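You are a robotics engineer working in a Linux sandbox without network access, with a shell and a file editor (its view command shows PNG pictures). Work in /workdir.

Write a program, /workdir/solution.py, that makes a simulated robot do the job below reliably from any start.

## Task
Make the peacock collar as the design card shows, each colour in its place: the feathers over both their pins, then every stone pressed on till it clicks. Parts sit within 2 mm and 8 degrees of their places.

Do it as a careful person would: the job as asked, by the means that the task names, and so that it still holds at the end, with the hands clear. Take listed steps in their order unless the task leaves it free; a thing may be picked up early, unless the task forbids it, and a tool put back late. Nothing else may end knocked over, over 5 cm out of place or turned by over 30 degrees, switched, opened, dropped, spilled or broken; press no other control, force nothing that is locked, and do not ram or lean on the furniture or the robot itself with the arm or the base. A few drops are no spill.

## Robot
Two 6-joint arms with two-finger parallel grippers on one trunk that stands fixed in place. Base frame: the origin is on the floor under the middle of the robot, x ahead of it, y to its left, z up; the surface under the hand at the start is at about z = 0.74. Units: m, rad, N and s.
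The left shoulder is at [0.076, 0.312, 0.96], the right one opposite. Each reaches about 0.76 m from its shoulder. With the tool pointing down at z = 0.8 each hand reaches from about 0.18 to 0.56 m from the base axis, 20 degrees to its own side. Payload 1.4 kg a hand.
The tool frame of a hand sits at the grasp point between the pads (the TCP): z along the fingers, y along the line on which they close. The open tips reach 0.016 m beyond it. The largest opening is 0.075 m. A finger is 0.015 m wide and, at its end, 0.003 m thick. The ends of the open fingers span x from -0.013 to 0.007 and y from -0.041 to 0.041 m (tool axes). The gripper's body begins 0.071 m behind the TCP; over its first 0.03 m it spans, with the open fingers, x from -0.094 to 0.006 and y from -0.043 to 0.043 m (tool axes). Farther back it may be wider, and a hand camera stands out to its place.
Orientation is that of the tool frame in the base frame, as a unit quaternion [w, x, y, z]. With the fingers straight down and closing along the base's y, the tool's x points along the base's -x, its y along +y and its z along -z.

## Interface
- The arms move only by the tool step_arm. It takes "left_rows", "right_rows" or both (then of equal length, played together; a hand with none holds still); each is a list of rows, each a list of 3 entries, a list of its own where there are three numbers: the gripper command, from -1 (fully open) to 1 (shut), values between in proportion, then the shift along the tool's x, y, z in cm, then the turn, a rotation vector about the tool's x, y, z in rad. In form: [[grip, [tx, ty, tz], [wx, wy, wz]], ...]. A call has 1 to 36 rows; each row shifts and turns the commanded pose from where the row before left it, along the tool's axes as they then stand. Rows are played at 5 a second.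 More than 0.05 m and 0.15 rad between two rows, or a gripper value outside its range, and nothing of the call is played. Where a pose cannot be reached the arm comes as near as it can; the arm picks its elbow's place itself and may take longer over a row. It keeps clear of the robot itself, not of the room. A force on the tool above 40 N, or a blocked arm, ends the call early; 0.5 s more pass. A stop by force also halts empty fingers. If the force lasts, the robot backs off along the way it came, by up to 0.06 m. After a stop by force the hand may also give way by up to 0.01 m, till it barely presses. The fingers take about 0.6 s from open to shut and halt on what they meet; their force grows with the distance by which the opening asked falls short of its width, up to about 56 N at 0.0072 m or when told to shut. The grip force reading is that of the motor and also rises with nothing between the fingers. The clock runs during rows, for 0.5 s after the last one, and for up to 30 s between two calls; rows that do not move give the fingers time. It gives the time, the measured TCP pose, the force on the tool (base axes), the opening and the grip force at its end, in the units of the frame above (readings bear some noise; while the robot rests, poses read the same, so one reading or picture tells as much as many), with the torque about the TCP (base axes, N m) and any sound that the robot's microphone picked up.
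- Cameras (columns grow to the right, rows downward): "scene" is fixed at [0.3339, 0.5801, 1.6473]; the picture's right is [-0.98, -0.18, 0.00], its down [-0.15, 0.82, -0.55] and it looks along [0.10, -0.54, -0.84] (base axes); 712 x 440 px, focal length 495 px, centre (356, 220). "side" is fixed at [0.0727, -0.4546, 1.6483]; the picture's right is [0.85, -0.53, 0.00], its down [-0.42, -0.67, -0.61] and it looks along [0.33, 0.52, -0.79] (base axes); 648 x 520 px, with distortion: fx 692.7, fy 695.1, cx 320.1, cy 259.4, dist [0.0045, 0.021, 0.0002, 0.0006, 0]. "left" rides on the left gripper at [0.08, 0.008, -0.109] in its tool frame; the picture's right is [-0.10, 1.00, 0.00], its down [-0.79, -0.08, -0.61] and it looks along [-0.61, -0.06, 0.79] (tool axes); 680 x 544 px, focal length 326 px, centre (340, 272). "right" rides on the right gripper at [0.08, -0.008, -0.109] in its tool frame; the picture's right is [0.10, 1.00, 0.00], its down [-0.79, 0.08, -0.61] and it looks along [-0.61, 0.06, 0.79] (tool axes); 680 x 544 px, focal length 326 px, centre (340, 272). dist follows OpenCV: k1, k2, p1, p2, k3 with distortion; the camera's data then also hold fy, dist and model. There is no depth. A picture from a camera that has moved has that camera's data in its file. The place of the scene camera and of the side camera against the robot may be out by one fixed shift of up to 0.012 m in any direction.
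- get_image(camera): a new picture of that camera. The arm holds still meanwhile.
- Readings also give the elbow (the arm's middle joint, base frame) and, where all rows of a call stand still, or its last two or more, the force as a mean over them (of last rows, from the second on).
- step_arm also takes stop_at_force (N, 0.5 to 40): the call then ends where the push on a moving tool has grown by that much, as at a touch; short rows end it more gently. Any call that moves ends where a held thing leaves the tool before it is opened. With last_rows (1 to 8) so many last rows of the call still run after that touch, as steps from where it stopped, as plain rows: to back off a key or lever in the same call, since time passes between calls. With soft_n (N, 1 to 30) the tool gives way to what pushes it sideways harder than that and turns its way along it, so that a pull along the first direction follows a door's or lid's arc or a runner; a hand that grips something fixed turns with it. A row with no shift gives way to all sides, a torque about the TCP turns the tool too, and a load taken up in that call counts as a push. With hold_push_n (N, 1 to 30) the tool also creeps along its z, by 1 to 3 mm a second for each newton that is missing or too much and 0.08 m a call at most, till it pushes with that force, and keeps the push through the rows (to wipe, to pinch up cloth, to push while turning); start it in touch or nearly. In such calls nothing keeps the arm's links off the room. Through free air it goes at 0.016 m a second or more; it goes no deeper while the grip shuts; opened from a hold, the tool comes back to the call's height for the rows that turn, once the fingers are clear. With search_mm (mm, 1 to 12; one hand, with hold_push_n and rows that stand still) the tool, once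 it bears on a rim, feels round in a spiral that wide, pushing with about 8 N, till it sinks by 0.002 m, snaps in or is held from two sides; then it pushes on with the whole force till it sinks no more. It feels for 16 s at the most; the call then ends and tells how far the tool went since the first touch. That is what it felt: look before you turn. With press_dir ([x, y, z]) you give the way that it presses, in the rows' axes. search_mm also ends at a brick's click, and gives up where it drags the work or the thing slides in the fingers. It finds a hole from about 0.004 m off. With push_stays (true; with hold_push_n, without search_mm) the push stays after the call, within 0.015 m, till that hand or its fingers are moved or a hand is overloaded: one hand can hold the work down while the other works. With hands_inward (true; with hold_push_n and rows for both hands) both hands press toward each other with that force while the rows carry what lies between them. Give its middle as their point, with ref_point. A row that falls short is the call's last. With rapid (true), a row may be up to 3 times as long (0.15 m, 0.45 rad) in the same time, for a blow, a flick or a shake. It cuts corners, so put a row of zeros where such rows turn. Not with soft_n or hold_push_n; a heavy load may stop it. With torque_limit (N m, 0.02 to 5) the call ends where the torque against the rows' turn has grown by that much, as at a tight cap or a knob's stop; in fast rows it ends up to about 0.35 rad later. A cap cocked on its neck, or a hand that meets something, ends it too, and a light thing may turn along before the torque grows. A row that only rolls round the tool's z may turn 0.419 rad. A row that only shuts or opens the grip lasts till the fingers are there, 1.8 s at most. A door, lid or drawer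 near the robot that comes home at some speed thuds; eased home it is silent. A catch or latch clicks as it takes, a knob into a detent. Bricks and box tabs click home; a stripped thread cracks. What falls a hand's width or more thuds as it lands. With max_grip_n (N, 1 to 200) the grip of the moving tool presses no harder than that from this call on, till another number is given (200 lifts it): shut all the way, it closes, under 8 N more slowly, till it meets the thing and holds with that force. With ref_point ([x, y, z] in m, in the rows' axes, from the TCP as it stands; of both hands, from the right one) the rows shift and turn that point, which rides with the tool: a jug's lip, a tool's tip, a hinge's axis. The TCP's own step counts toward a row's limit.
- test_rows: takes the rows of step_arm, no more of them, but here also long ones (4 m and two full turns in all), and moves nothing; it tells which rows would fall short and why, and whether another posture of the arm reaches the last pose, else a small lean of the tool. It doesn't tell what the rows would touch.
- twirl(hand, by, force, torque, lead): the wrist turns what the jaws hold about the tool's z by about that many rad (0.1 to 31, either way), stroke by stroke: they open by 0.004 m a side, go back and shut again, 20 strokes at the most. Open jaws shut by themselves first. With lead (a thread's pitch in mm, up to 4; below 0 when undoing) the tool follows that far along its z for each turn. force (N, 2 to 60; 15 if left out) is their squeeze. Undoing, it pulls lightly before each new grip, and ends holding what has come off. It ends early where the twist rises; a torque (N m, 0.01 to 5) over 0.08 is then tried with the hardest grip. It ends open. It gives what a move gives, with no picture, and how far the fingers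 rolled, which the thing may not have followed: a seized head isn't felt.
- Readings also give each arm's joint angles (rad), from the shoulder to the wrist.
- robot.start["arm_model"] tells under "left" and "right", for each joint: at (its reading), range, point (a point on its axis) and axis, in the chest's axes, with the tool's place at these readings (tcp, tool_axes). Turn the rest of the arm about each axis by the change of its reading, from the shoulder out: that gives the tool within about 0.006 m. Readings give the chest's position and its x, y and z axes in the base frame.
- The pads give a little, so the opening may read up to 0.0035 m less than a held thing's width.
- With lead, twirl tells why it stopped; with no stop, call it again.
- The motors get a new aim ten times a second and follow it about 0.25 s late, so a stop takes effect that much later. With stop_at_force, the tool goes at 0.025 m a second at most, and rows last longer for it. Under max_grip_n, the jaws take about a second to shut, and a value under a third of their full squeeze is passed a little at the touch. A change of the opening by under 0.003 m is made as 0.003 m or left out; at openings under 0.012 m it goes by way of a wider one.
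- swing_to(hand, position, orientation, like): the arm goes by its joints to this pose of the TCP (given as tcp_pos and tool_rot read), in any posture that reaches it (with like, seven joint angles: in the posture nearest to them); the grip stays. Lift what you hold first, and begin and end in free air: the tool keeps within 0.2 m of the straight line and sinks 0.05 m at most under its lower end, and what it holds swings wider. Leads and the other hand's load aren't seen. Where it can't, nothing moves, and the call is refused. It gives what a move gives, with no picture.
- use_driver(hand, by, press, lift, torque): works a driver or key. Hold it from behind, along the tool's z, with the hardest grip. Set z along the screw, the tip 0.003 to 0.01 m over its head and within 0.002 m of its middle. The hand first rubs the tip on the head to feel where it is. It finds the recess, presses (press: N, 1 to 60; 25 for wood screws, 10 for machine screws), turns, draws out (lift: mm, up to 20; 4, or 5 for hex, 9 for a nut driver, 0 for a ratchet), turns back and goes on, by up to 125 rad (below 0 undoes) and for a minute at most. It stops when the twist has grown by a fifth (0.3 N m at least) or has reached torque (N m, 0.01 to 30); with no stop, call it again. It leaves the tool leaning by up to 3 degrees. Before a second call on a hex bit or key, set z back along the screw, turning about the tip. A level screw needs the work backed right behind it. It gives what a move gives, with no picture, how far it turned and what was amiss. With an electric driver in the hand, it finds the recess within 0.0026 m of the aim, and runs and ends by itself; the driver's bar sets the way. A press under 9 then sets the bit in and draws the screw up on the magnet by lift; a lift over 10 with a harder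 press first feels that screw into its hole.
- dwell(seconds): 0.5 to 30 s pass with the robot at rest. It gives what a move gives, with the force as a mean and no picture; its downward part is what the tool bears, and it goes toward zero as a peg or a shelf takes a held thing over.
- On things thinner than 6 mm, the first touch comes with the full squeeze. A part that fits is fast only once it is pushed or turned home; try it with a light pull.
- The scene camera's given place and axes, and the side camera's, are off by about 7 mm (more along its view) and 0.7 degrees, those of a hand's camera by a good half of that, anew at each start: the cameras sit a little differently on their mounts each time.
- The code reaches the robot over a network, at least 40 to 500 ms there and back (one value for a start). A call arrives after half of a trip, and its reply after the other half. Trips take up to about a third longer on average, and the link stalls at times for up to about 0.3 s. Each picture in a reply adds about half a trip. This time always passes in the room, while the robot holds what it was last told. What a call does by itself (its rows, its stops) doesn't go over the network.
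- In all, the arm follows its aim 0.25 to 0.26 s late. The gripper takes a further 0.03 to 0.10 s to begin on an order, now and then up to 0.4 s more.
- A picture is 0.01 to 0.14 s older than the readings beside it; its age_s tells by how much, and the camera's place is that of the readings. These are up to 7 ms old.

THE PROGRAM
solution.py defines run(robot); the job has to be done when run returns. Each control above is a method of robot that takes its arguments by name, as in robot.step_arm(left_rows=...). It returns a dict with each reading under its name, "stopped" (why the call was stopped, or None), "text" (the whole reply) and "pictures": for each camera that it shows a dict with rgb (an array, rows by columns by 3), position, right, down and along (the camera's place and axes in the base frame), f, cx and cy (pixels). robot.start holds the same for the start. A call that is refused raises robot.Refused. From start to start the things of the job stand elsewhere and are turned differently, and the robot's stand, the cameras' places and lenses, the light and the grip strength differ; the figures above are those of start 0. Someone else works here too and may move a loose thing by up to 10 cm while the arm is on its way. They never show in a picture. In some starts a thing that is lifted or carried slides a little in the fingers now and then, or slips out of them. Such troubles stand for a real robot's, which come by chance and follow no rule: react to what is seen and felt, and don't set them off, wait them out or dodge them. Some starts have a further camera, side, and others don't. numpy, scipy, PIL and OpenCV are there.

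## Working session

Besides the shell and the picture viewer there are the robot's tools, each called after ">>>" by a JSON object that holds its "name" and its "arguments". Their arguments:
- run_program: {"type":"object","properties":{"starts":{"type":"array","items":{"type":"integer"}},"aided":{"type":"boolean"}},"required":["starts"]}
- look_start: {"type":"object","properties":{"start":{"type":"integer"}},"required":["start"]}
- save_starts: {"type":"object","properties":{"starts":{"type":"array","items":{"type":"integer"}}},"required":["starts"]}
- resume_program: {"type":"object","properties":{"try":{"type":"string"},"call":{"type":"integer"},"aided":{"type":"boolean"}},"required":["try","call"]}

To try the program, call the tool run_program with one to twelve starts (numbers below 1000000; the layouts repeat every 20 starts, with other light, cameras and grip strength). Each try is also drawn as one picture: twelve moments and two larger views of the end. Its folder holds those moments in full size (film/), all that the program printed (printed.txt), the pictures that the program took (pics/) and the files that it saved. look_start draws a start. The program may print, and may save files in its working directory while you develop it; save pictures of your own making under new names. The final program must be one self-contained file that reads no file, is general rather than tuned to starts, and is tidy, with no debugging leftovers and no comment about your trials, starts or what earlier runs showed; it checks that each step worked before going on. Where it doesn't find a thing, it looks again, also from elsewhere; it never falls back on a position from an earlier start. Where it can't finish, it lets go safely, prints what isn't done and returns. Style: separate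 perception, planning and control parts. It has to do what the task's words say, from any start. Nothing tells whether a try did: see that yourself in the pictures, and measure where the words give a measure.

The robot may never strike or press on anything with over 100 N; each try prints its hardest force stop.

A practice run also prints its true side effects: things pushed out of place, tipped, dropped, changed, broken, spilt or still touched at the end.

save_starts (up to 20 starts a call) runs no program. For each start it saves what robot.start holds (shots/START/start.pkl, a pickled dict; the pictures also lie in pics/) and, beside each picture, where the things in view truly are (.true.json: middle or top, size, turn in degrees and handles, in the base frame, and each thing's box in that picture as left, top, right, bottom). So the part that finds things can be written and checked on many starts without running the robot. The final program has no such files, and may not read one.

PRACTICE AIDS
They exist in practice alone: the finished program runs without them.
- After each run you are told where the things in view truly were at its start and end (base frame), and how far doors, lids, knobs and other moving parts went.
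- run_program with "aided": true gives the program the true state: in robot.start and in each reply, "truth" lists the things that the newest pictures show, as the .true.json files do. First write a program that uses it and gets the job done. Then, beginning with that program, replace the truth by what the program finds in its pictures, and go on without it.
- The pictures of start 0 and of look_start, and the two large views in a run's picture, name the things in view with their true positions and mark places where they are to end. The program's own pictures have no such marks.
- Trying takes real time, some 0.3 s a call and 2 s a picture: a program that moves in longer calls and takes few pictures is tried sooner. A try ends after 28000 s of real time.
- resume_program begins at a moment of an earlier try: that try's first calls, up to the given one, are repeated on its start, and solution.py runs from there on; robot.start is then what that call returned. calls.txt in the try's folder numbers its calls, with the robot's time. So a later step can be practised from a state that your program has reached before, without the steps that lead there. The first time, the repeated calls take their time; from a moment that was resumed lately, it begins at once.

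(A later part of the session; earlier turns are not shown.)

```bash
cd /workdir && cat src/a_base.py src/d_plan.py src/e_control.py
```

```text
"""Assembles the peacock collar: reads the design card, lays the feathers over their pins
and presses the stones on.

The arms' readings are too rough for pins of 4 mm, so every part is placed by sight: the hand
camera measures the collar and the held part in the same picture, and the arm is corrected
until they line up.

Parts of this file: geometry, perception, planning, control, the job.
"""
import contextlib
import itertools
import re
from dataclasses import dataclass, replace

import cv2
import numpy as np
from scipy.linalg import block_diag
from scipy.ndimage import binary_fill_holes, gaussian_filter1d, map_coordinates
from scipy.optimize import linear_sum_assignment
from scipy.spatial.transform import Rotation

MM = 1e-3
DEG = np.pi / 180
HANDS = ("left", "right")


# ======================================================================================
# Geometry: rigid motions as 4x4 matrices, and the shapes of the kit
# ======================================================================================

def rotation(vector):
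    return cv2.Rodrigues(np.array(vector, float))[0]


def rotation_vector(matrix):
    """Axis times angle; stays exact for tiny angles."""
    v = 0.5 * np.array([matrix[2, 1] - matrix[1, 2], matrix[0, 2] - matrix[2, 0],
                        matrix[1, 0] - matrix[0, 1]])
    sine, cosine = np.linalg.norm(v), 0.5 * (np.trace(matrix[:3, :3]) - 1)
    if cosine < 0:
        return cv2.Rodrigues(np.ascontiguousarray(matrix[:3, :3]))[0].ravel()
    return v * (np.arctan2(sine, cosine) / sine if sine > 1e-12 else 1.0)


def pose(position=(0, 0, 0), turn=(0, 0, 0)):
    """A frame from a position and a rotation vector or matrix."""
    frame = np.eye(4)
    frame[:3, :3] = turn if np.ndim(turn) == 2 else rotation(turn)
    frame[:3, 3] = position
    return frame


def level_pose(position, yaw):
    return pose(position, (0, 0, yaw))


def inverse(frame):
    return pose(-frame[:3, :3].T @ frame[:3, 3], frame[:3, :3].T)


def apply(frame, points):
    return np.asarray(points) @ frame[:3, :3].T + frame[:3, 3]


def shifted(frame, by):
    return pose(frame[:3, 3] + by, frame[:3, :3])


def difference(target, frame):
    """Shift and turn from frame to target, in the axes in which both are given."""
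    return np.r_[target[:3, 3] - frame[:3, 3], rotation_vector(target[:3, :3] @ frame[:3, :3].T)]


def yaw_of(frame):
    return np.arctan2(frame[1, 0], frame[0, 0])


def tilt_of(frame):
    return np.arccos(np.clip(frame[2, 2], -1, 1))


def wrap(angle):
    return (angle + np.pi) % (2 * np.pi) - np.pi


def unit(vectors):
    return vectors / np.maximum(np.linalg.norm(vectors, axis=-1, keepdims=True), 1e-12)


def spokes(angles):
    """Level unit vectors at these angles."""
    angles = np.asarray(angles, float)
    return np.stack([np.cos(angles), np.sin(angles), np.zeros_like(angles)], -1)


def nearest_rotation(matrix):
    u, _, vt = np.linalg.svd(matrix)
    return u @ vt


UP = np.array([0.0, 0.0, 1.0])

# Heights in the base frame.
REST_Z, COLLAR_Z = 0.7548, 0.7586

# Collar: origin in the middle of the band on its top face, x toward its opening.
BAND_INNER, BAND_OUTER, RAY_END = 60 * MM, 73 * MM, 116.9 * MM
STUD_RADIUS, BAND_STUD_RADIUS = 108 * MM, 66.5 * MM
STUD_HEIGHT, BAND_STUD_HEIGHT = 11 * MM, 5 * MM
RAY_ANGLES = np.pi + np.array([-90, -68, -46, -24, 0, 24, 46, 68, 90]) * DEG
BAND_STUD_ANGLES = np.pi + np.array([-122, 122]) * DEG

# Feather: origin under the hole in its eye, x toward the hole in its narrow end.
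FEATHER_HEIGHT, HOLE_SPACING, HOLE_RADIUS = 6 * MM, 34 * MM, 2.4 * MM
EYE_OVALS = {  # middle (x) and half axes of the gold oval on the small and the large feather
    False: np.array([-0.42, 12.44, 9.97]) * MM, True: np.array([-0.55, 12.33, 9.80]) * MM}
FEATHER_EDGES = {  # (x, half width) along the small and the large feather
    False: np.array([(41.5, 0), (40.5, 3.2), (38, 5.4), (34, 6.4), (12.4, 11.2), (3, 13.0),
                     (-2.6, 13.4), (-8.9, 11.8), (-14, 8.2), (-23.5, 0)]) * MM,
    True: np.array([(41.5, 0), (40.5, 3.2), (38, 5.4), (34, 6.6), (11.5, 14.5), (4, 16.4),
                    (-2.5, 17.0), (-13.5, 15.0), (-21, 11.2), (-36.5, 0)]) * MM}
FEATHER_WAIST = -2.5 * MM  # where it is widest

# Stone: origin in the middle of its underside.
STONE_RADIUS, GEM_RADIUS = 8 * MM, 7.17 * MM
BEZEL_FOOT, BEZEL_HEIGHT, STONE_HEIGHT = 0.5 * MM, 6.95 * MM, 11.1 * MM

# Gripper: a finger's far edge as (x, z) and its thickness as (thickness, z), in the tool frame.
FULL_OPENING, FINGER_FRONT, FINGER_END = 75 * MM, 7 * MM, 16 * MM
FINGER_EDGE = np.array([(-3.9, 16), (-15.2, 4), (-24.4, -10), (-34.2, -25), (-56, -58)]) * MM
FINGER_BACK = np.array([(2.6, 16), (4.6, 5), (6.2, -5), (8.9, -15), (15.3, -30), (26, -58)]) * MM


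# ======================================================================================
# Planning
# ======================================================================================

CARRY_Z = 0.787     # a carried part's underside, clear of the studs and of stones on them
CLEAR_Z = 0.812     # the empty hand's tool point
SLOT_TRIES = 8


class Unreachable(Exception):
    pass


@dataclass(eq=False)
class Slot:
    """A place on the collar and what the card shows there."""
    name: str
    kind: Kind
    place: np.ndarray       # in the collar's frame
    stud: float             # how far its stud stands up
    filled: bool = False
    tries: int = 0

    def __str__(self):
        return f"{self.kind} on {self.name}"


@dataclass(eq=False)
class Part:
    """A loose part, as last seen."""
    kind: Kind
    pose: np.ndarray


@dataclass
class Bench:
    """What is known of the work: the collar's slots and the loose parts."""
    slots: list
    stock: list

    def seated(self):
        return [(slot.kind, slot.place) for slot in self.slots if slot.filled]

    def waiting(self, name):
        return [slot for slot in self.slots
                if slot.kind.name == name and not slot.filled and slot.tries < SLOT_TRIES]

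    def forget(self, position):
        """Strikes from the stock what lay at this place."""
        self.stock = [part for part in self.stock
                      if np.linalg.norm(part.pose[:2, 3] - position[:2]) > 20 * MM]

    def update(self, parts):
        for part in parts:
            self.forget(part.pose[:3, 3])
        self.stock += parts


def slots_of(design):
    rays = [(f"ray {k + 1}", level_pose(STUD_RADIUS * spokes(angle), angle + np.pi))
            for k, angle in enumerate(RAY_ANGLES)]
    places = [(name, place, STUD_HEIGHT) for name, place in rays]
    places += [(name, shifted(place, FEATHER_HEIGHT * UP), STUD_HEIGHT - FEATHER_HEIGHT)
               for name, place in rays]
    places += [(f"the band's {side} stud", pose(BAND_STUD_RADIUS * spokes(angle)), BAND_STUD_HEIGHT)
               for side, angle in zip(HANDS, BAND_STUD_ANGLES)]
    return [Slot(name, kind, place, stud) for kind, (name, place, stud) in zip(design, places)]


def match(slots, parts, collar):
    """Pairs of a slot and a part of its kind, with the shortest ways in all."""
    ways = np.array([[np.linalg.norm((collar @ slot.place - part.pose)[:3, 3]) ** 2
                      + 100 * (part.kind != slot.kind) for part in parts] for slot in slots])
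    pairs = zip(*linear_sum_assignment(ways.reshape(len(slots), len(parts))))
    return [(slots[i], parts[j]) for i, j in pairs if slots[i].kind == parts[j].kind]


def tool_axes(yaw, pitch):
    """Fingers down and leaning forward by `pitch`, with the camera looking along `yaw`."""
    return rotation((0, 0, yaw)) @ rotation((0, -pitch, 0)) @ np.diag([-1.0, 1, -1])


def grasp_pose(kind, pitch):
    """The tool in the part's frame. A feather is taken where it is widest; a stone so high on
    its rim that the fingers stay off the feather below it."""
    behind = (5 - 4 * pitch) * MM
    corner = (FEATHER_WAIST - behind, 0, 0) if kind.is_feather else (-behind, 0, 2.4 * MM)
    axes = tool_axes(0, pitch)
    return pose(corner - axes @ (FINGER_FRONT, 0, FINGER_END), axes)


def facing(calibration, kind, frame):
    """A part's frame to work in: a round stone's is turned away from the arm's shoulder."""
    if kind.is_feather:
        return frame
    x, y, _ = frame[:3, :3].T @ (frame[:3, 3] - calibration.chain.points[0])
    return frame @ pose(turn=(0, 0, np.arctan2(y, x)))


def elbow_bend(calibration, target):
    """How far the elbow is still bent at this pose and above it; 0 if out of reach."""
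    bends = []
    for height in (0, 0.045):
        angles = calibration.solve(shifted(target, height * UP), calibration.chain.start, 0.08)
        bends.append(0 if angles is None else angles[ELBOW])
    return min(bends)


def plan_grasp(calibration, kind, frames):
    """The most upright grasp with which the arm reaches a part in all these frames, or None."""
    for bend, most in ((0.95, 0.55), (0.75, 0.65), (0.6, 0.7)):
        for pitch in np.arange(0.1, most + 0.01, 0.05):
            grasp = grasp_pose(kind, pitch)
            if all(elbow_bend(calibration, facing(calibration, kind, frame) @ grasp) > bend
                   for frame in frames):
                return grasp
    return None


def viewpoint(calibration, aim, distance, yaw=0.0, pitch=0.1):
    """A pose in reach from which the camera has `aim` clear of the fingers."""
    spot = calibration.mount[:3, 3] + distance * np.array([-np.sin(0.26), 0, np.cos(0.26)])
    for lean in np.arange(pitch, 1.0, 0.1):
        axes = tool_axes(yaw, lean)
        target = pose(aim - axes @ spot, axes)
        if target[2, 3] > CLEAR_Z and elbow_bend(calibration, target) > 0.8:
            return target
    raise Unreachable(f"no view of {np.round(aim, 2)}")


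# ======================================================================================
# Control
# ======================================================================================

PRESS_FORCE = 36    # N, the hardest push on a stone


class GiveUp(Exception):
    """The job cannot go on."""


class Interrupted(Exception):
    """A move ended early: the hand met something or lost what it held."""


class Arm:
    """One arm with its gripper and camera.

    The joints trail their commands by their friction. So each joint is commanded ahead by its
    lag, and each move ends with a run-up that has all joints going a known way."""
    LAG = np.array([3.5, 16, 7.5, 13, 7, 6]) * 1e-3
    RUN_UP = np.array([12, 8, 8, 12, 18, 18]) * 1e-3
    STIFFNESS = np.array([80, 80, 80, 10, 10, 10])  # N m / rad
    UPRIGHT_JOINTS = [0, 4, 5]                       # those that a descent hardly turns

    def __init__(self, robot, hand):
        self.robot, self.hand, self.reply = robot, hand, robot.start
        self.side = 1 if hand == "left" else -1
        self.chain = Chain(robot.start, hand)
        self.command, self.opening = self.chain.start.copy(), FULL_OPENING
        self.aim = self.chain.tool      # the pose that the rows played so far add up to
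        self.heading = np.ones(6)
        self.lags = {1: self.LAG.copy(), -1: self.LAG.copy()}
        self.landings = {1: np.zeros(6), -1: np.zeros(6)}  # how often each lag was measured
        self.clicked = False
        self.calibration = None
        self.gains = np.ones(3)         # the camera's white balance

    # ---- readings ----

    @property
    def angles(self):
        return np.array(self.reply[f"{self.hand}_joint angles"])[Chain.JOINTS]

    @property
    def width(self):
        return self.reply[f"{self.hand}_gripper_width"]

    @property
    def push(self):
        return np.linalg.norm(self.reply[f"{self.hand}_ft_force"])

    @property
    def tool(self):
        return self.calibration.tool(self.angles)

    @property
    def camera(self):
        return self.tool @ self.calibration.mount

    @property
    def is_empty(self):
        return self.width < 5 * MM

    def snapshot(self):
        return Picture(self.robot.get_image(camera=self.hand)["pictures"][self.hand], self.gains)

    def look(self):
        picture = self.snapshot()
        picture.camera = self.camera
        picture.hidden = picture.covered(
            gripper_outlines(picture, self.calibration.mount, self.width))
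        return picture

    def measure_camera(self):
        """Finds how the hand camera is mounted, from the fingers in its picture."""
        picture = Picture(self.robot.start["pictures"][self.hand])
        for _ in range(4):
            mount = measure_mount(picture, self.chain.forward(self.angles)[0], self.width)
            if mount is not None:
                self.calibration = Calibration(self.chain, mount)
                return
            self.play([self.command - (0.15, 0, 0, 0, 0, 0)] * 3)  # outward, for another background
            picture = self.snapshot()
        raise GiveUp(f"the {self.hand} camera does not show its fingers clearly")

    # ---- paths ----

    def solve(self, target, near):
        angles = self.calibration.solve(target, near)
        if angles is None:
            raise Unreachable(f"the {self.hand} hand does not reach {target[:3, 3].round(3)}")
        return angles

    def line(self, begin, target, step=0.03):
        """A joint path that takes the tool straight from the readings `begin` to a pose."""
        frame, path = self.calibration.tool(begin), [begin]
        change = difference(target, frame)
        count = 1 + int(max(np.linalg.norm(change[:3]) / step, np.linalg.norm(change[3:]) / 0.12))
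        for part in np.linspace(0, 1, count + 1)[1:]:
            path.append(self.solve(pose(frame[:3, 3] + part * change[:3],
                                        rotation(part * change[3:]) @ frame[:3, :3]), path[-1]))
        return path[1:]

    def rise(self, height, step):
        """A joint path straight up; at the edge of its reach the arm turns at the shoulder."""
        try:
            return self.line(self.angles, shifted(self.tool, height * UP), step)
        except Unreachable:
            lever = self.chain.forward(self.angles)[1][2, SHOULDER]
            return [self.angles + np.eye(6)[SHOULDER] * height / lever]

    def crossing(self, begin, target):
        """Like a line; where that would leave the arm's reach, the joints go evenly instead."""
        try:
            return self.line(begin, target)
        except Unreachable:
            end = self.solve(target, begin)
            path = np.linspace(begin, end, 2 + int(abs(end - begin).max() / 0.08))[1:]
            lowest = min(self.calibration.tool(begin)[2, 3], target[2, 3], CLEAR_Z)
            if min(self.calibration.tool(angles)[2, 3] for angles in path) < lowest - 4 * MM:
                raise
            return list(path)

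    def landing(self, target, height):
        """A joint path with a run-up, then straight down onto a pose from this far above it."""
        above = self.solve(shifted(target, height * UP), self.angles)
        path = np.array([above] + self.line(above, target, step=0.008))
        path[:, self.UPRIGHT_JOINTS] = path[-1, self.UPRIGHT_JOINTS]
        heading = np.where(path[-1] < path[0], -1, 1)
        return [path[0] - heading * (self.RUN_UP + 2e-3), path[0] - heading * self.RUN_UP, *path]

    # ---- moves ----

    def play(self, commands):
        """Plays joint commands as rows of the tool."""
        grip = float(np.clip(1 - 2 * self.opening / FULL_OPENING, -1, 1))
        rows = []
        for command in commands:
            change = difference(self.chain.forward(command)[0], self.aim)
            count = 1 + int(max(np.linalg.norm(change[:3]) / 0.044, np.linalg.norm(change[3:]) / 0.135))
            for angles in np.linspace(self.command, command, count + 1)[1:]:
                step = difference(inverse(self.aim) @ self.chain.forward(angles)[0], np.eye(4))
                shift, turn = (100 * step[:3]).round(2), step[3:].round(3)  # as fine as rows go
                rows.append([grip, shift.tolist(), turn.tolist()])
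                self.aim = self.aim @ pose(shift / 100, turn)
            self.command = command
        for first in range(0, len(rows), 36):
            self.reply = self.robot.step_arm(**{f"{self.hand}_rows": rows[first:first + 36]})
            for sound in re.findall("snap|click|pop", str(self.reply.get("heard"))):
                self.clicked = sound != "pop"
            if self.reply.get("heard"): note("  HEARD", self.reply["heard"])  # dev
            if self.reply["stopped"] or "out of reach" in self.reply["text"]:
                reason = self.reply["stopped"] or "out of reach"
                note("STOP", self.reply["stopped"], self.reply["text"][:60], self.reply["text"][-300:])  # dev
                self.synchronise()
                raise Interrupted(reason)

    def synchronise(self):
        """After a call that was cut short: commands the arm to where it is."""
        self.command = self.angles
        self.aim = self.chain.forward(self.command)[0]
        x, y, z, w = Rotation.from_matrix(self.aim[:3, :3]).as_quat().tolist()
        with contextlib.suppress(self.robot.Refused):  # then the stop itself has done so
            self.reply = self.robot.swing_to(
                hand=self.hand, position=self.aim[:3, 3].tolist(), orientation=[w, x, y, z],
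                like=np.insert(self.command, 2, 0).tolist())

    def lag(self):
        return np.where(self.heading > 0, self.lags[1], -self.lags[-1])

    def follow(self, path):
        """Takes the joints' readings along this path."""
        commands, before = [], self.angles
        for angles in path:
            self.heading = np.where(abs(angles - before) > 1e-3, np.sign(angles - before), self.heading)
            commands.append(angles + self.lag())
            before = angles
        self.play(commands + commands[-1:])

    def move(self, target, clearance=0.0, height=0.012, touching=False):
        """Goes to a pose from above; on the way there the tool stays over `clearance`."""
        landing = self.landing(target, height)
        path, here, there = [self.angles], self.tool, self.calibration.tool(landing[0])
        level = max(there[2, 3], clearance)
        rise = min(level, CLEAR_Z + 0.02) - here[2, 3]
        if rise > 3 * MM:
            path += self.rise(rise, step=0.015)
        path += self.crossing(path[-1], shifted(there, (level - there[2, 3]) * UP))
        if level > there[2, 3] + 3 * MM:
            path += self.line(path[-1], there, step=0.02)
        self.follow(path[1:-1] + landing)
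        note("  move", self.hand, "dq", (self.angles - landing[-1]) * 1e3, "dx", difference(self.tool, target)[:3] * 1e3, "lag", self.lag() * 1e3, "F", round(self.push, 1))  # dev
        keep(dq=self.angles - landing[-1], q=landing[-1], lag=self.lag(), touching=touching, hand=self.hand, travel=landing[-1] - landing[2])  # dev
        if not touching:
            self.learn_lags()

    def learn_lags(self):
        trailing = self.heading * (self.command - self.angles)
        for sign, lags in self.lags.items():
            self.landings[sign] += self.heading == sign
            gain = (self.heading == sign) / np.minimum(2 + self.landings[sign], 8)
            lags += gain * np.clip(trailing - lags, -0.008, 0.008)

    def lift(self, height):
        self.follow(self.rise(height, step=0.01))

    def set_fingers(self, opening):
        """First takes the strain out of the joints, or the fingers' jolt would let them slip."""
        self.play([self.angles])
        self.opening = opening
        self.play([self.command])

    def press(self):
        """Pushes straight down, harder step by step, till something clicks; gives whether so."""
        angles, resting = self.angles, self.command
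        lever = -self.chain.forward(angles)[1][2]
        for force in np.arange(12, PRESS_FORCE + 1, 6):
            if self.clicked or self.push > PRESS_FORCE - 2:
                break
            command = angles + force * lever / self.STIFFNESS
            self.play([(self.command + command) / 2, command, command])
            note("  press", force, self.reply[f"{self.hand}_ft_force"], (self.angles - angles) * 1e3, difference(self.tool, self.calibration.tool(angles))[:3] * 1e3)  # dev
        self.play(np.linspace(self.command, resting, 6)[1:])  # gently, lest the hand spring up
        return self.clicked

    def park(self):
        self.opening = FULL_OPENING
        self.move(pose((0.22, 0.47 * self.side, 0.95), tool_axes(0.6 * self.side, 0.1)), CLEAR_Z)
```

```bash
cd /workdir && cat src/f_job.py
```

```text
# ======================================================================================
# The job
# ======================================================================================

LANDINGS = 14       # how often a part is brought down on its stud before it is gripped anew


class Scout:
    """Looks around with one arm's camera, and keeps what is known up to date."""

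    def __init__(self, arm, bench):
        self.arm, self.bench = arm, bench
        self.calibration = arm.calibration

    def view(self, aim, distance, yaw=0.0, pitch=0.1):
        self.arm.move(viewpoint(self.calibration, np.asarray(aim), distance, yaw, pitch), CLEAR_Z)
        return self.arm.look()

    def seat(self, slot):
        """The slot's pose, as this arm knows it."""
        return facing(self.calibration, slot.kind, self.calibration.collar @ slot.place)

    def learn(self, picture, collar=None, parts=()):
        """Corrects the arm's calibration, and with it the picture's pose."""
        camera = self.calibration.collar @ inverse(collar.seen) if collar else picture.camera
        resting = [(kind, fit) for kind, fit in parts
                   if abs((camera @ fit.seen)[2, 3] - self.calibration.rest_height) < 4 * MM
                   and tilt_of(camera @ fit.seen) < 2 * DEG and fit.seen[2, 3] < 0.4]
        self.calibration.learn(self.arm.angles, collar, resting)
        picture.camera = self.arm.camera

    # ---- the collar and the card ----

    def see_collar(self, picture, rough=False):
        """The collar's fit, if it is about where it was."""
        collar = self.calibration.collar
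        fit = fit_collar(picture, inverse(picture.camera) @ collar, self.bench.seated(), rough)
        if fit is None:
            note("  no collar")  # dev
            return None
        change = difference(picture.camera @ fit.seen, collar)
        note("  collar", round(fit.share, 2), fit.count, rel(collar, picture.camera @ fit.seen))  # dev
        shift, turn = (24 * MM, 6 * DEG) if rough else (8 * MM, 2 * DEG)
        near = np.linalg.norm(change[:3]) < shift and np.linalg.norm(change[3:]) < turn
        return fit if near else None

    def track_collar(self, picture):
        """Learns from the collar in this picture, which may have moved; gives its fit or None."""
        fit = self.see_collar(picture) or self.see_collar(picture, rough=True)
        if fit:
            change = difference(picture.camera @ fit.seen, self.calibration.collar)
            if np.linalg.norm(change[:2]) > 5 * MM or abs(change[5]) > 1.5 * DEG:
                self.calibration.restart_collar(picture.camera @ fit.seen)
            self.learn(picture, fit)
        return fit

    def find_collar(self):
        side = self.arm.side
        for x, y in ((0.43, 0), (0.36, 0.06 * side), (0.5, 0), (0.43, -0.08 * side)):
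            picture = self.view((x, y, COLLAR_Z), 0.33, -0.2 * side)
            fit = search_collar(picture, (0.45, 0), (0.2, 0.22), self.bench.seated())
            if fit:
                self.calibration.restart_collar(picture.camera @ fit.seen)
                self.learn(picture, fit)
                felt = picture.board_colour(fit.seen)
                if felt is not None:
                    self.arm.gains = self.arm.gains * balance(felt, FELT_GREY)
                note("found collar", self.arm.hand, fit.share, fit.count, rel(np.eye(4), self.calibration.collar), self.arm.gains * 100)  # dev
                return
        raise GiveUp("the collar is not to be found")

    def calibrate(self):
        """Looks at the collar from several sides."""
        self.find_collar()
        side = self.arm.side
        for aim, distance, yaw, pitch in (((-0.03, 0, 0), 0.25, 0, 0.45),
                                          ((-0.02, 0.04 * side, 0), 0.21, -1.1 * side, 0.1),
                                          ((-0.05, 0, 0), 0.2, 0.1 * side, 0.1)):
            with contextlib.suppress(Unreachable):
                picture = self.view(apply(self.calibration.collar, aim), distance, yaw, pitch)
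                if fit := self.see_collar(picture, rough=True):
                    self.learn(picture, fit)
                else:
                    self.find_collar()

    def read_card(self):
        x, y = self.calibration.collar[:2, 3]
        side = self.arm.side
        for ahead, aside, height, pitch in ((-0.05, 0.05, 1.03, 0.9), (-0.09, 0, 1.03, 0.95),
                                            (-0.05, 0.1, 1.07, 0.8), (-0.12, -0.03, 1.0, 1.05)):
            with contextlib.suppress(Unreachable):
                self.arm.move(pose((x + ahead, y + aside * side, height),
                                   tool_axes(-2.5 * aside * side, pitch)), CLEAR_Z)
                design = read_design(self.arm.look())
                note("card", design and [str(k) for k in design])  # dev
                if design:
                    return design
        raise GiveUp("the design card cannot be read")

    # ---- loose parts ----

    def is_seated(self, picture, kind, where):
        """Whether this is one of the parts that are already on the collar."""
        seats = [self.seat(slot)[:3, 3] for slot in self.bench.slots
                 if slot.filled and (slot.kind.name, slot.kind.colour) == (kind.name, kind.colour)]
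        return any(np.linalg.norm(at_height(picture.camera, where, seat[2])[:3, 3] - seat) < 10 * MM
                   for seat in seats)

    def note_parts(self, picture, middle, half_size, collar=None):
        """Brings the stock up to date with what lies in this part of the table."""
        camera = self.calibration.collar @ inverse(collar.seen) if collar else picture.camera
        picture.camera = camera
        found = [(kind, fit) for kind, fit in find_parts(picture, middle[:2], half_size)
                 if not self.is_seated(picture, kind, camera @ fit.seen)]
        self.learn(picture, collar, found)
        parts = [Part(kind, picture.camera @ fit.seen) for kind, fit in found]
        for part, (_, fit) in zip(parts, found): note("   ", part.kind, round(fit.share, 2), fit.count, rel(np.eye(4), part.pose))  # dev
        for part in parts:  # a stone's size tells its distance poorly; most lie on their rests
            rest = self.calibration.rest_height
            if not part.kind.is_feather and abs(part.pose[2, 3] - rest) < 3 * MM:
                part.pose = at_height(picture.camera, part.pose, rest)
        self.bench.update(parts)
        return parts

    def survey(self, aim, distance=0.3):
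        with contextlib.suppress(Unreachable):
            picture = self.view((*aim[:2], REST_Z), distance, pitch=0.15)
            self.note_parts(picture, aim, (0.2, 0.2), self.see_collar(picture, rough=True))

    def survey_side(self):
        for ahead in (0, -0.09):
            self.survey(apply(self.calibration.collar, (ahead, 0.26 * self.arm.side, 0)))

    def search(self, slots):
        """Looks over this arm's half of the table till a part for one of these slots shows."""
        for y, x in itertools.product((0.04, 0.2, 0.36, 0.5), (0.32, 0.48)):
            self.survey((x, y * self.arm.side), 0.26)
            if match(slots, self.bench.stock, self.calibration.collar):
                return True
        return False

    # ---- parts on the collar ----

    def sits(self, picture, collar, slot):
        """Whether the picture, with this fit of the collar, shows the slot's part in its place."""
        seat = collar.seen @ slot.place
        mask, spread = None, lying_spread(2 * MM)
        if slot.kind.is_feather:
            mask = picture.covered(outline(picture, kind, collar.seen @ place)
                                   for kind, place in self.bench.seated() if not kind.is_feather)
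            spread = lying_spread(3 * MM, 5 * DEG)
        fit = fit_part(picture, slot.kind, seat, spread, NARROW_REACHES, mask)
        note("  sits?", slot, fit and (round(fit.share, 2), fit.count, rel(seat, fit.seen)))  # dev
        if fit is None or not has_colours(picture, slot.kind, fit.seen, mask):
            return False
        off = inverse(seat) @ fit.seen
        if not slot.kind.is_feather:
            return np.linalg.norm(at_height(inverse(seat), off, 0.6 * MM)[:2, 3]) < 2 * MM
        holes = np.array([(0, 0, 0), (HOLE_SPACING, 0, 0)])
        return np.all(abs(apply(off, holes) - holes) < (2 * MM, 2 * MM, 3 * MM))

    def missing(self, slots):
        """Those of these slots whose parts are not seen in place, from several sides."""
        self.arm.opening = FULL_OPENING
        for turn, distance in ((0, 0.24), (-0.5, 0.2), (0.4, 0.2), (0, 0.18)):
            if not slots:
                break
            aim = np.mean([self.seat(slot)[:3, 3] for slot in slots], 0)
            with contextlib.suppress(Unreachable):
                picture = self.view(aim, distance, turn * self.arm.side)
                if collar := self.track_collar(picture):
                    slots = [slot for slot in slots if not self.sits(picture, collar, slot)]
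                else:
                    self.find_collar()
        return slots


class Setter:
    """Takes parts with one arm and sets them on the collar."""

    def __init__(self, scout):
        self.scout, self.arm, self.bench = scout, scout.arm, scout.bench
        self.calibration = scout.calibration
        self.held = None        # the part in the hand, with the pose that it was taken from
        self.gripped = self.in_hand = None  # its pose in the tool frame, at first and now

    def grasp_for(self, part, slot):
        return plan_grasp(self.calibration, part.kind,
                          (part.pose, self.calibration.collar @ slot.place))

    # ---- taking a part ----

    def approach(self, part, grasp):
        """Brings the open hand over the part; gives it as seen from there, or None."""
        position = part.pose[:3, 3]
        frame = facing(self.calibration, part.kind, part.pose)
        self.arm.move(shifted(frame @ grasp, 0.03 * UP), CLEAR_Z)
        picture = self.arm.look()
        self.bench.forget(position)
        for other in self.scout.note_parts(picture, position, (0.12, 0.12)):
            if np.linalg.norm(other.pose[:2, 3] - position[:2]) < 12 * MM:
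                return other if other.kind == part.kind else None
        fit = fit_lying(picture, part.kind, part.pose, MM)  # in the hand's shadow colours fade
        return Part(part.kind, picture.camera @ fit.seen) if fit and fit.share > 0.9 else None

    def straddle(self, part, grasp):
        """Brings the fingers down on both sides of the part; gives whether they are there."""
        arm, kind = self.arm, part.kind
        part.pose = facing(self.calibration, kind, part.pose)
        tolerance = np.array((3.5, 4, 1.3) if kind.is_feather else (2, 3, 0.9)) * MM
        for attempt in range(6):
            arm.move(part.pose @ grasp, height=0.018, touching=attempt > 0)
            picture = arm.look()
            fit = fit_lying(picture, kind, part.pose, 0.7 * MM)
            if fit is None:
                note("  part gone")  # dev
                return False
            seen = picture.camera @ fit.seen
            miss = (inverse(seen) @ arm.tool - grasp)[:3, 3]
            note("  before grip", round(fit.share, 2), fit.count, miss * 1e3, rel(part.pose, seen))  # dev
            part.pose = seen
            if np.all(abs(miss) < tolerance * max(1, attempt / 3)):
                return True
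        return False

    def pick(self, part, slot):
        """Takes the part; gives whether that worked."""
        arm, kind = self.arm, part.kind
        arm.opening = kind.width + 18 * MM
        part = self.approach(part, self.grasp_for(part, slot))
        grasp = self.grasp_for(part, slot) if part else None
        if grasp is None or not self.straddle(part, grasp):
            arm.lift(0.03)
            return False
        self.bench.forget(part.pose[:3, 3])
        self.held = part
        arm.set_fingers(0)
        self.in_hand = pose((inverse(arm.tool) @ part.pose)[:3, 3] * (1, 0, 1), grasp[:3, :3].T)
        self.gripped = self.in_hand
        note("  width", arm.width, arm.reply[f"{arm.hand}_gripper_force"], rel(inverse(grasp), self.in_hand), "pitch", round(tilt_of(grasp @ np.diag([1, -1, -1, 1])), 2), "elbow", arm.angles[ELBOW])  # dev
        if abs(arm.width + MM - kind.width) > 4 * MM:
            self.let_go()
            return False
        arm.lift(0.028)
        return True

    def let_go(self):
        self.arm.set_fingers(self.held.kind.width + 8 * MM)
        self.held = None
        self.arm.lift(0.028)

    def carry(self, frame, **landing):
        """Brings the held part to this pose, over all that is in the way."""
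        target = frame @ inverse(self.in_hand)
        self.arm.move(target, CARRY_Z + target[2, 3] - frame[2, 3], **landing)

    def put_back(self):
        """Lays the held part down where it was taken from."""
        if not self.arm.is_empty:
            self.bench.update([self.held])
            rest = shifted(self.held.pose, -MM * UP)
            with contextlib.suppress(Interrupted):
                try:
                    self.carry(rest, touching=True)
                except Unreachable:  # it has swung too far in the fingers to be set level
                    self.in_hand = pose(self.in_hand[:3, 3], self.gripped[:3, :3])
                    self.carry(rest, touching=True)
        self.let_go()

    # ---- putting it on ----

    def look_past(self):
        """Measures the held part anew, as it may have slid; gives the picture with it masked."""
        if self.arm.is_empty:
            raise Interrupted("the hand is empty")
        picture, kind, mount = self.arm.look(), self.held.kind, self.calibration.mount
        guess = self.in_hand if kind.is_feather else self.gripped
        if fit := fit_held(picture, kind, inverse(mount) @ guess):
            self.in_hand = mount @ fit.seen
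        picture.hidden = picture.covered([outline(picture, kind, inverse(mount) @ self.in_hand)], 3)
        return picture

    def hover(self, slot):
        """Brings the held part over its stud and measures both there."""
        for _ in range(3):
            self.carry(shifted(self.scout.seat(slot), (slot.stud + 7 * MM) * UP))
            if self.scout.track_collar(self.look_past()):
                return
            self.scout.find_collar()
        raise GiveUp("the collar is not clear to see")

    def land(self, slot, lead):
        """Lowers the held part onto its seat, aiming off by `lead`. Gives how it then lies
        against the seat; None if the collar is not seen."""
        seat = self.scout.seat(slot)
        self.arm.clicked = False
        self.arm.move(seat @ pose((*lead, -1.5 * MM)) @ inverse(self.in_hand),
                      height=slot.stud + 8 * MM, touching=True)
        fit = self.scout.see_collar(self.look_past())
        if fit is None:
            return None
        tool = self.calibration.collar @ inverse(self.calibration.mount @ fit.seen)
        return inverse(seat) @ tool @ self.in_hand

    def place(self, slot):
        """Puts the held part over its stud, and presses a stone on; gives whether that worked.
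        The joints stick and slip, so a part that misses is just lifted and lowered again."""
        self.hover(slot)
        lead, misses, presses = np.zeros(2), 0, 0
        for _ in range(LANDINGS):
            off = self.land(slot, lead)
            if off is None:
                self.arm.lift(0.02)
                self.hover(slot)
                lead, misses = np.zeros(2), 0
                continue
            note("  PART-SLOT", rel(np.eye(4), off), "lead", lead * 1e3)  # dev
            keep(off=off, kind=str(slot.kind), slot=slot.name)  # dev
            ends = apply(off, [(0, 0, 0), (HOLE_SPACING * slot.kind.is_feather, 0, 0)])
            if ends[:, 2].max() > 3.2 * MM or np.linalg.norm(ends[0, :2]) > 3 * MM:
                misses += 1
                lead -= off[:2, 3] / min(misses + 1, 5)
            elif slot.kind.is_feather or self.arm.press():
                self.let_go()
                return slot.kind.is_feather or self.arm.clicked or self.press_from_above(slot)
            elif (presses := presses + 1) > 1:
                self.let_go()
                return self.press_from_above(slot)
        self.put_back()
        return False

    def press_from_above(self, slot):
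        """Presses a stone that sits on its stud with the shut fingers' ends."""
        arm = self.arm
        for _ in range(3):
            if self.scout.missing([slot]):
                return False
            seat = self.scout.seat(slot)
            axes = (seat @ plan_grasp(self.calibration, slot.kind, [seat]))[:3, :3]
            ends = apply(seat, (0, 0, STONE_HEIGHT - MM)) - axes @ (2.5 * MM, 0, FINGER_END)
            arm.opening, arm.clicked = 0, False
            arm.move(pose(ends, axes), CLEAR_Z, touching=True)
            arm.press()
            arm.lift(0.028)
            if arm.clicked:
                return True
        return False

    def transfer(self, part, slot):
        """One try at filling a slot with this part."""
        slot.tries += 1
        note("==", self.arm.hand, slot, "try", slot.tries, "from", part.pose[:3, 3] * 1e3)  # dev
        try:
            slot.filled = self.pick(part, slot) and self.place(slot)
        except (Interrupted, Unreachable) as trouble:
            note("INTERRUPTED", trouble)  # dev
            self.arm.look()  # dev
            spot = self.arm.tool[:3, 3]
            if self.held:
                self.put_back()
            self.scout.survey(spot, 0.22)
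        note("   ->", slot.filled)  # dev


class Job:
    """The order of the work. One arm works at a time; the other one is parked."""

    def __init__(self, robot):
        self.robot, self.bench = robot, Bench([], [])
        self.setters, self.setter = [], None

    def use(self, setter):
        if self.setter not in (None, setter):
            self.setter.arm.park()
        self.setter = setter
        return setter.scout

    def prepare(self):
        for hand in HANDS:
            arm = Arm(self.robot, hand)
            arm.measure_camera()
            self.setters.append(Setter(Scout(arm, self.bench)))
        self.setter = self.setters[0]
        for setter in self.setters[::-1]:
            scout = self.use(setter)
            scout.calibrate()
            self.bench.slots = self.bench.slots or slots_of(scout.read_card())
            scout.survey_side()

    def next_move(self, slots):
        """The setter, part and slot to go on with: an arm clears its own side first."""
        collar = self.setter.calibration.collar
        moves = [(setter, part, slot) for slot, part in match(slots, self.bench.stock, collar)
                 for setter in self.setters]
        moves.sort(key=lambda move: ((move[1].pose[1, 3] - collar[1, 3]) * move[0].arm.side < 0,
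                                     move[0] is not self.setter))
        return next((move for move in moves if move[0].grasp_for(*move[1:]) is not None), None)

    def fill(self, name):
        while slots := self.bench.waiting(name):
            move = self.next_move(slots)
            for setter in sorted(self.setters, key=lambda setter: setter is not self.setter):
                if move is None and self.use(setter).search(slots):
                    move = self.next_move(slots)
            if move is None:
                raise GiveUp(f"no {slots[0].kind} is to be found within reach")
            self.use(move[0])
            self.setter.transfer(*move[1:])

    def assemble(self):
        self.prepare()
        for name in ("feather", "stone"):
            while self.bench.waiting(name):
                self.fill(name)
                note("== inspect")  # dev
                for slot in self.setter.scout.missing([s for s in self.bench.slots if s.filled]):
                    slot.filled = False
            if not all(slot.filled for slot in self.bench.slots if slot.kind.name == name):
                raise GiveUp(f"a {name} does not go on")

    def finish(self):
        """Lets go, clears the hands and tells what is left undone."""
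        if self.setter:
            with contextlib.suppress(Unreachable, Interrupted, self.robot.Refused):
                if self.setter.held:
                    self.setter.put_back()
            with contextlib.suppress(Unreachable, Interrupted, self.robot.Refused):
                self.setter.arm.park()
        undone = [str(slot) for slot in self.bench.slots if not slot.filled]
        if undone or not self.bench.slots:
            print("Not done:", ", ".join(undone) or "the whole collar")
        else:
            print("The collar is finished.")


def run(robot):
    job = Job(robot)
    try:
        job.assemble()
    except (GiveUp, Unreachable, Interrupted, robot.Refused) as trouble:
        print(f"Stopped: {trouble}.")
    job.finish()
```

```bash
cd /workdir && cat runs/019_start28/printed.txt | tail -20; grep -n "==\|STOP\|INTERR\|press\|HEARD\|width\|->\|no collar\|sits" runs/019_start28/notes.txt | cut -c1-260 | tail -90
```

```text
Stopped: the collar is not to be found.
Not done: purple feather on ray 1, green feather on ray 2, teal feather on ray 3, green feather on ray 4, large blue feather on ray 5, green feather on ray 6, teal feather on ray 7, green feather on ray 8, purple feather on ray 9, orange stone on ray 1, blue stone on ray 2, orange stone on ray 3, blue stone on ray 4, green stone on ray 5, blue stone on ray 6, orange stone on ray 7, blue stone on ray 8, orange stone on ray 9
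63:[28] == left teal stone on the band's left stud try 1 from [347.9 252.8 753.9]
72:[34]   width 0.0152 54.0 [1.7 0.  0.8 0.  0.  0. ] pitch 0.3 elbow 2.398
82:[44]   sits? teal stone on the band's left stud (np.float64(0.88), 52, array([ 1.3,  0.2, -0.4, -0.4,  0.2, -0. ]))
84:[47]   press 12 [-0.6, 1.6, 10.6] [1. 4. 2. 1. 2. 0.] [-1.3  0.9 -2.5]
85:[48]   HEARD snap
86:[48]   press 18 [-0.2, 0.7, 15.8] [ 1.  6.  5. -2.  4.  0.] [-1.4  1.6 -4.2]
87:[51]    -> True
89:[52] == right teal stone on the band's right stud try 1 from [ 352.2 -388.3  749.7]
101:[58]   width 0.0146 54.2 [-0.3  0.  -0.8  0.   0.   0. ] pitch 0.1 elbow 2.084
111:[68]   sits? teal stone on the band's right stud (np.float64(0.92), 54, array([ 1.1, -0.1, -1. , -0. ,  0.6, -0. ]))
113:[71]   press 12 [-0.1, 0.5, 10.8] [ 0.  4.  2. -2.  0.  0.] [-0.9 -0.3 -1.9]
114:[72]   HEARD snap
115:[72]   press 18 [0.9, 0.5, 12.2] [ 0.  7.  3. -7.  0. -1.] [-0.6 -0.2 -3.3]
116:[75]    -> True
118:[76] == left purple feather on ray 1 try 1 from [456.1 200.7 754.5]
128:[82]   width 0.0255 54.1 [ 0.9  0.  -0.5  0.   0.   0. ] pitch 0.1 elbow 1.567
189:[117]    -> False
190:[117] == left orange stone on ray 1 try 1 from [366.9 201.2 753.8]
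201:[123]   width 0.015 53.9 [ 0.3  0.  -0.4  0.   0.   0. ] pitch 0.1 elbow 2.021
215:[135]   sits? orange stone on ray 1 (np.float64(0.92), 54, array([-0. , -0.5,  1.7, -0.4,  0.2,  0. ]))
217:[138]   press 12 [1.1, 0.0, 10.9] [ 0.  2.  3. -3.  2.  0.] [-0.2  0.6 -1.6]
218:[139]   press 18 [0.9, -0.7, 17.8] [ 2.  4.  9. -7.  5.  0.] [-1.4  1.2 -3.8]
219:[140]   press 24 [0.0, 0.6, 21.5] [ 0.  5. 10. -9.  7. -2.] [-0.5  2.2 -4.5]
220:[141]   HEARD snap
221:[141] STOP stopped in row 3 (left hand): the force on the tool passed its limit at 91 N (the readings are from after the stop); the commanded pose is now the measured one time_s: 214.8
228:[142] INTERRUPTED stopped in row 3 (left hand): the force on the tool passed its limit at 91 N (the readings are from after the stop); the commanded pose is now the measured one
237:[145]    -> False
239:[146] == right purple feather on ray 9 try 1 from [ 435.9 -373.6  753.6]
257:[161]    -> False
259:[162] == left orange stone on ray 9 try 1 from [395.6  -4.8 766. ]
269:[172]   width 0.015 54.0 [-1.1  0.  -0.3  0.   0.   0. ] pitch 0.65 elbow 2.058
272:[175]   no collar
273:[175]   no collar
```

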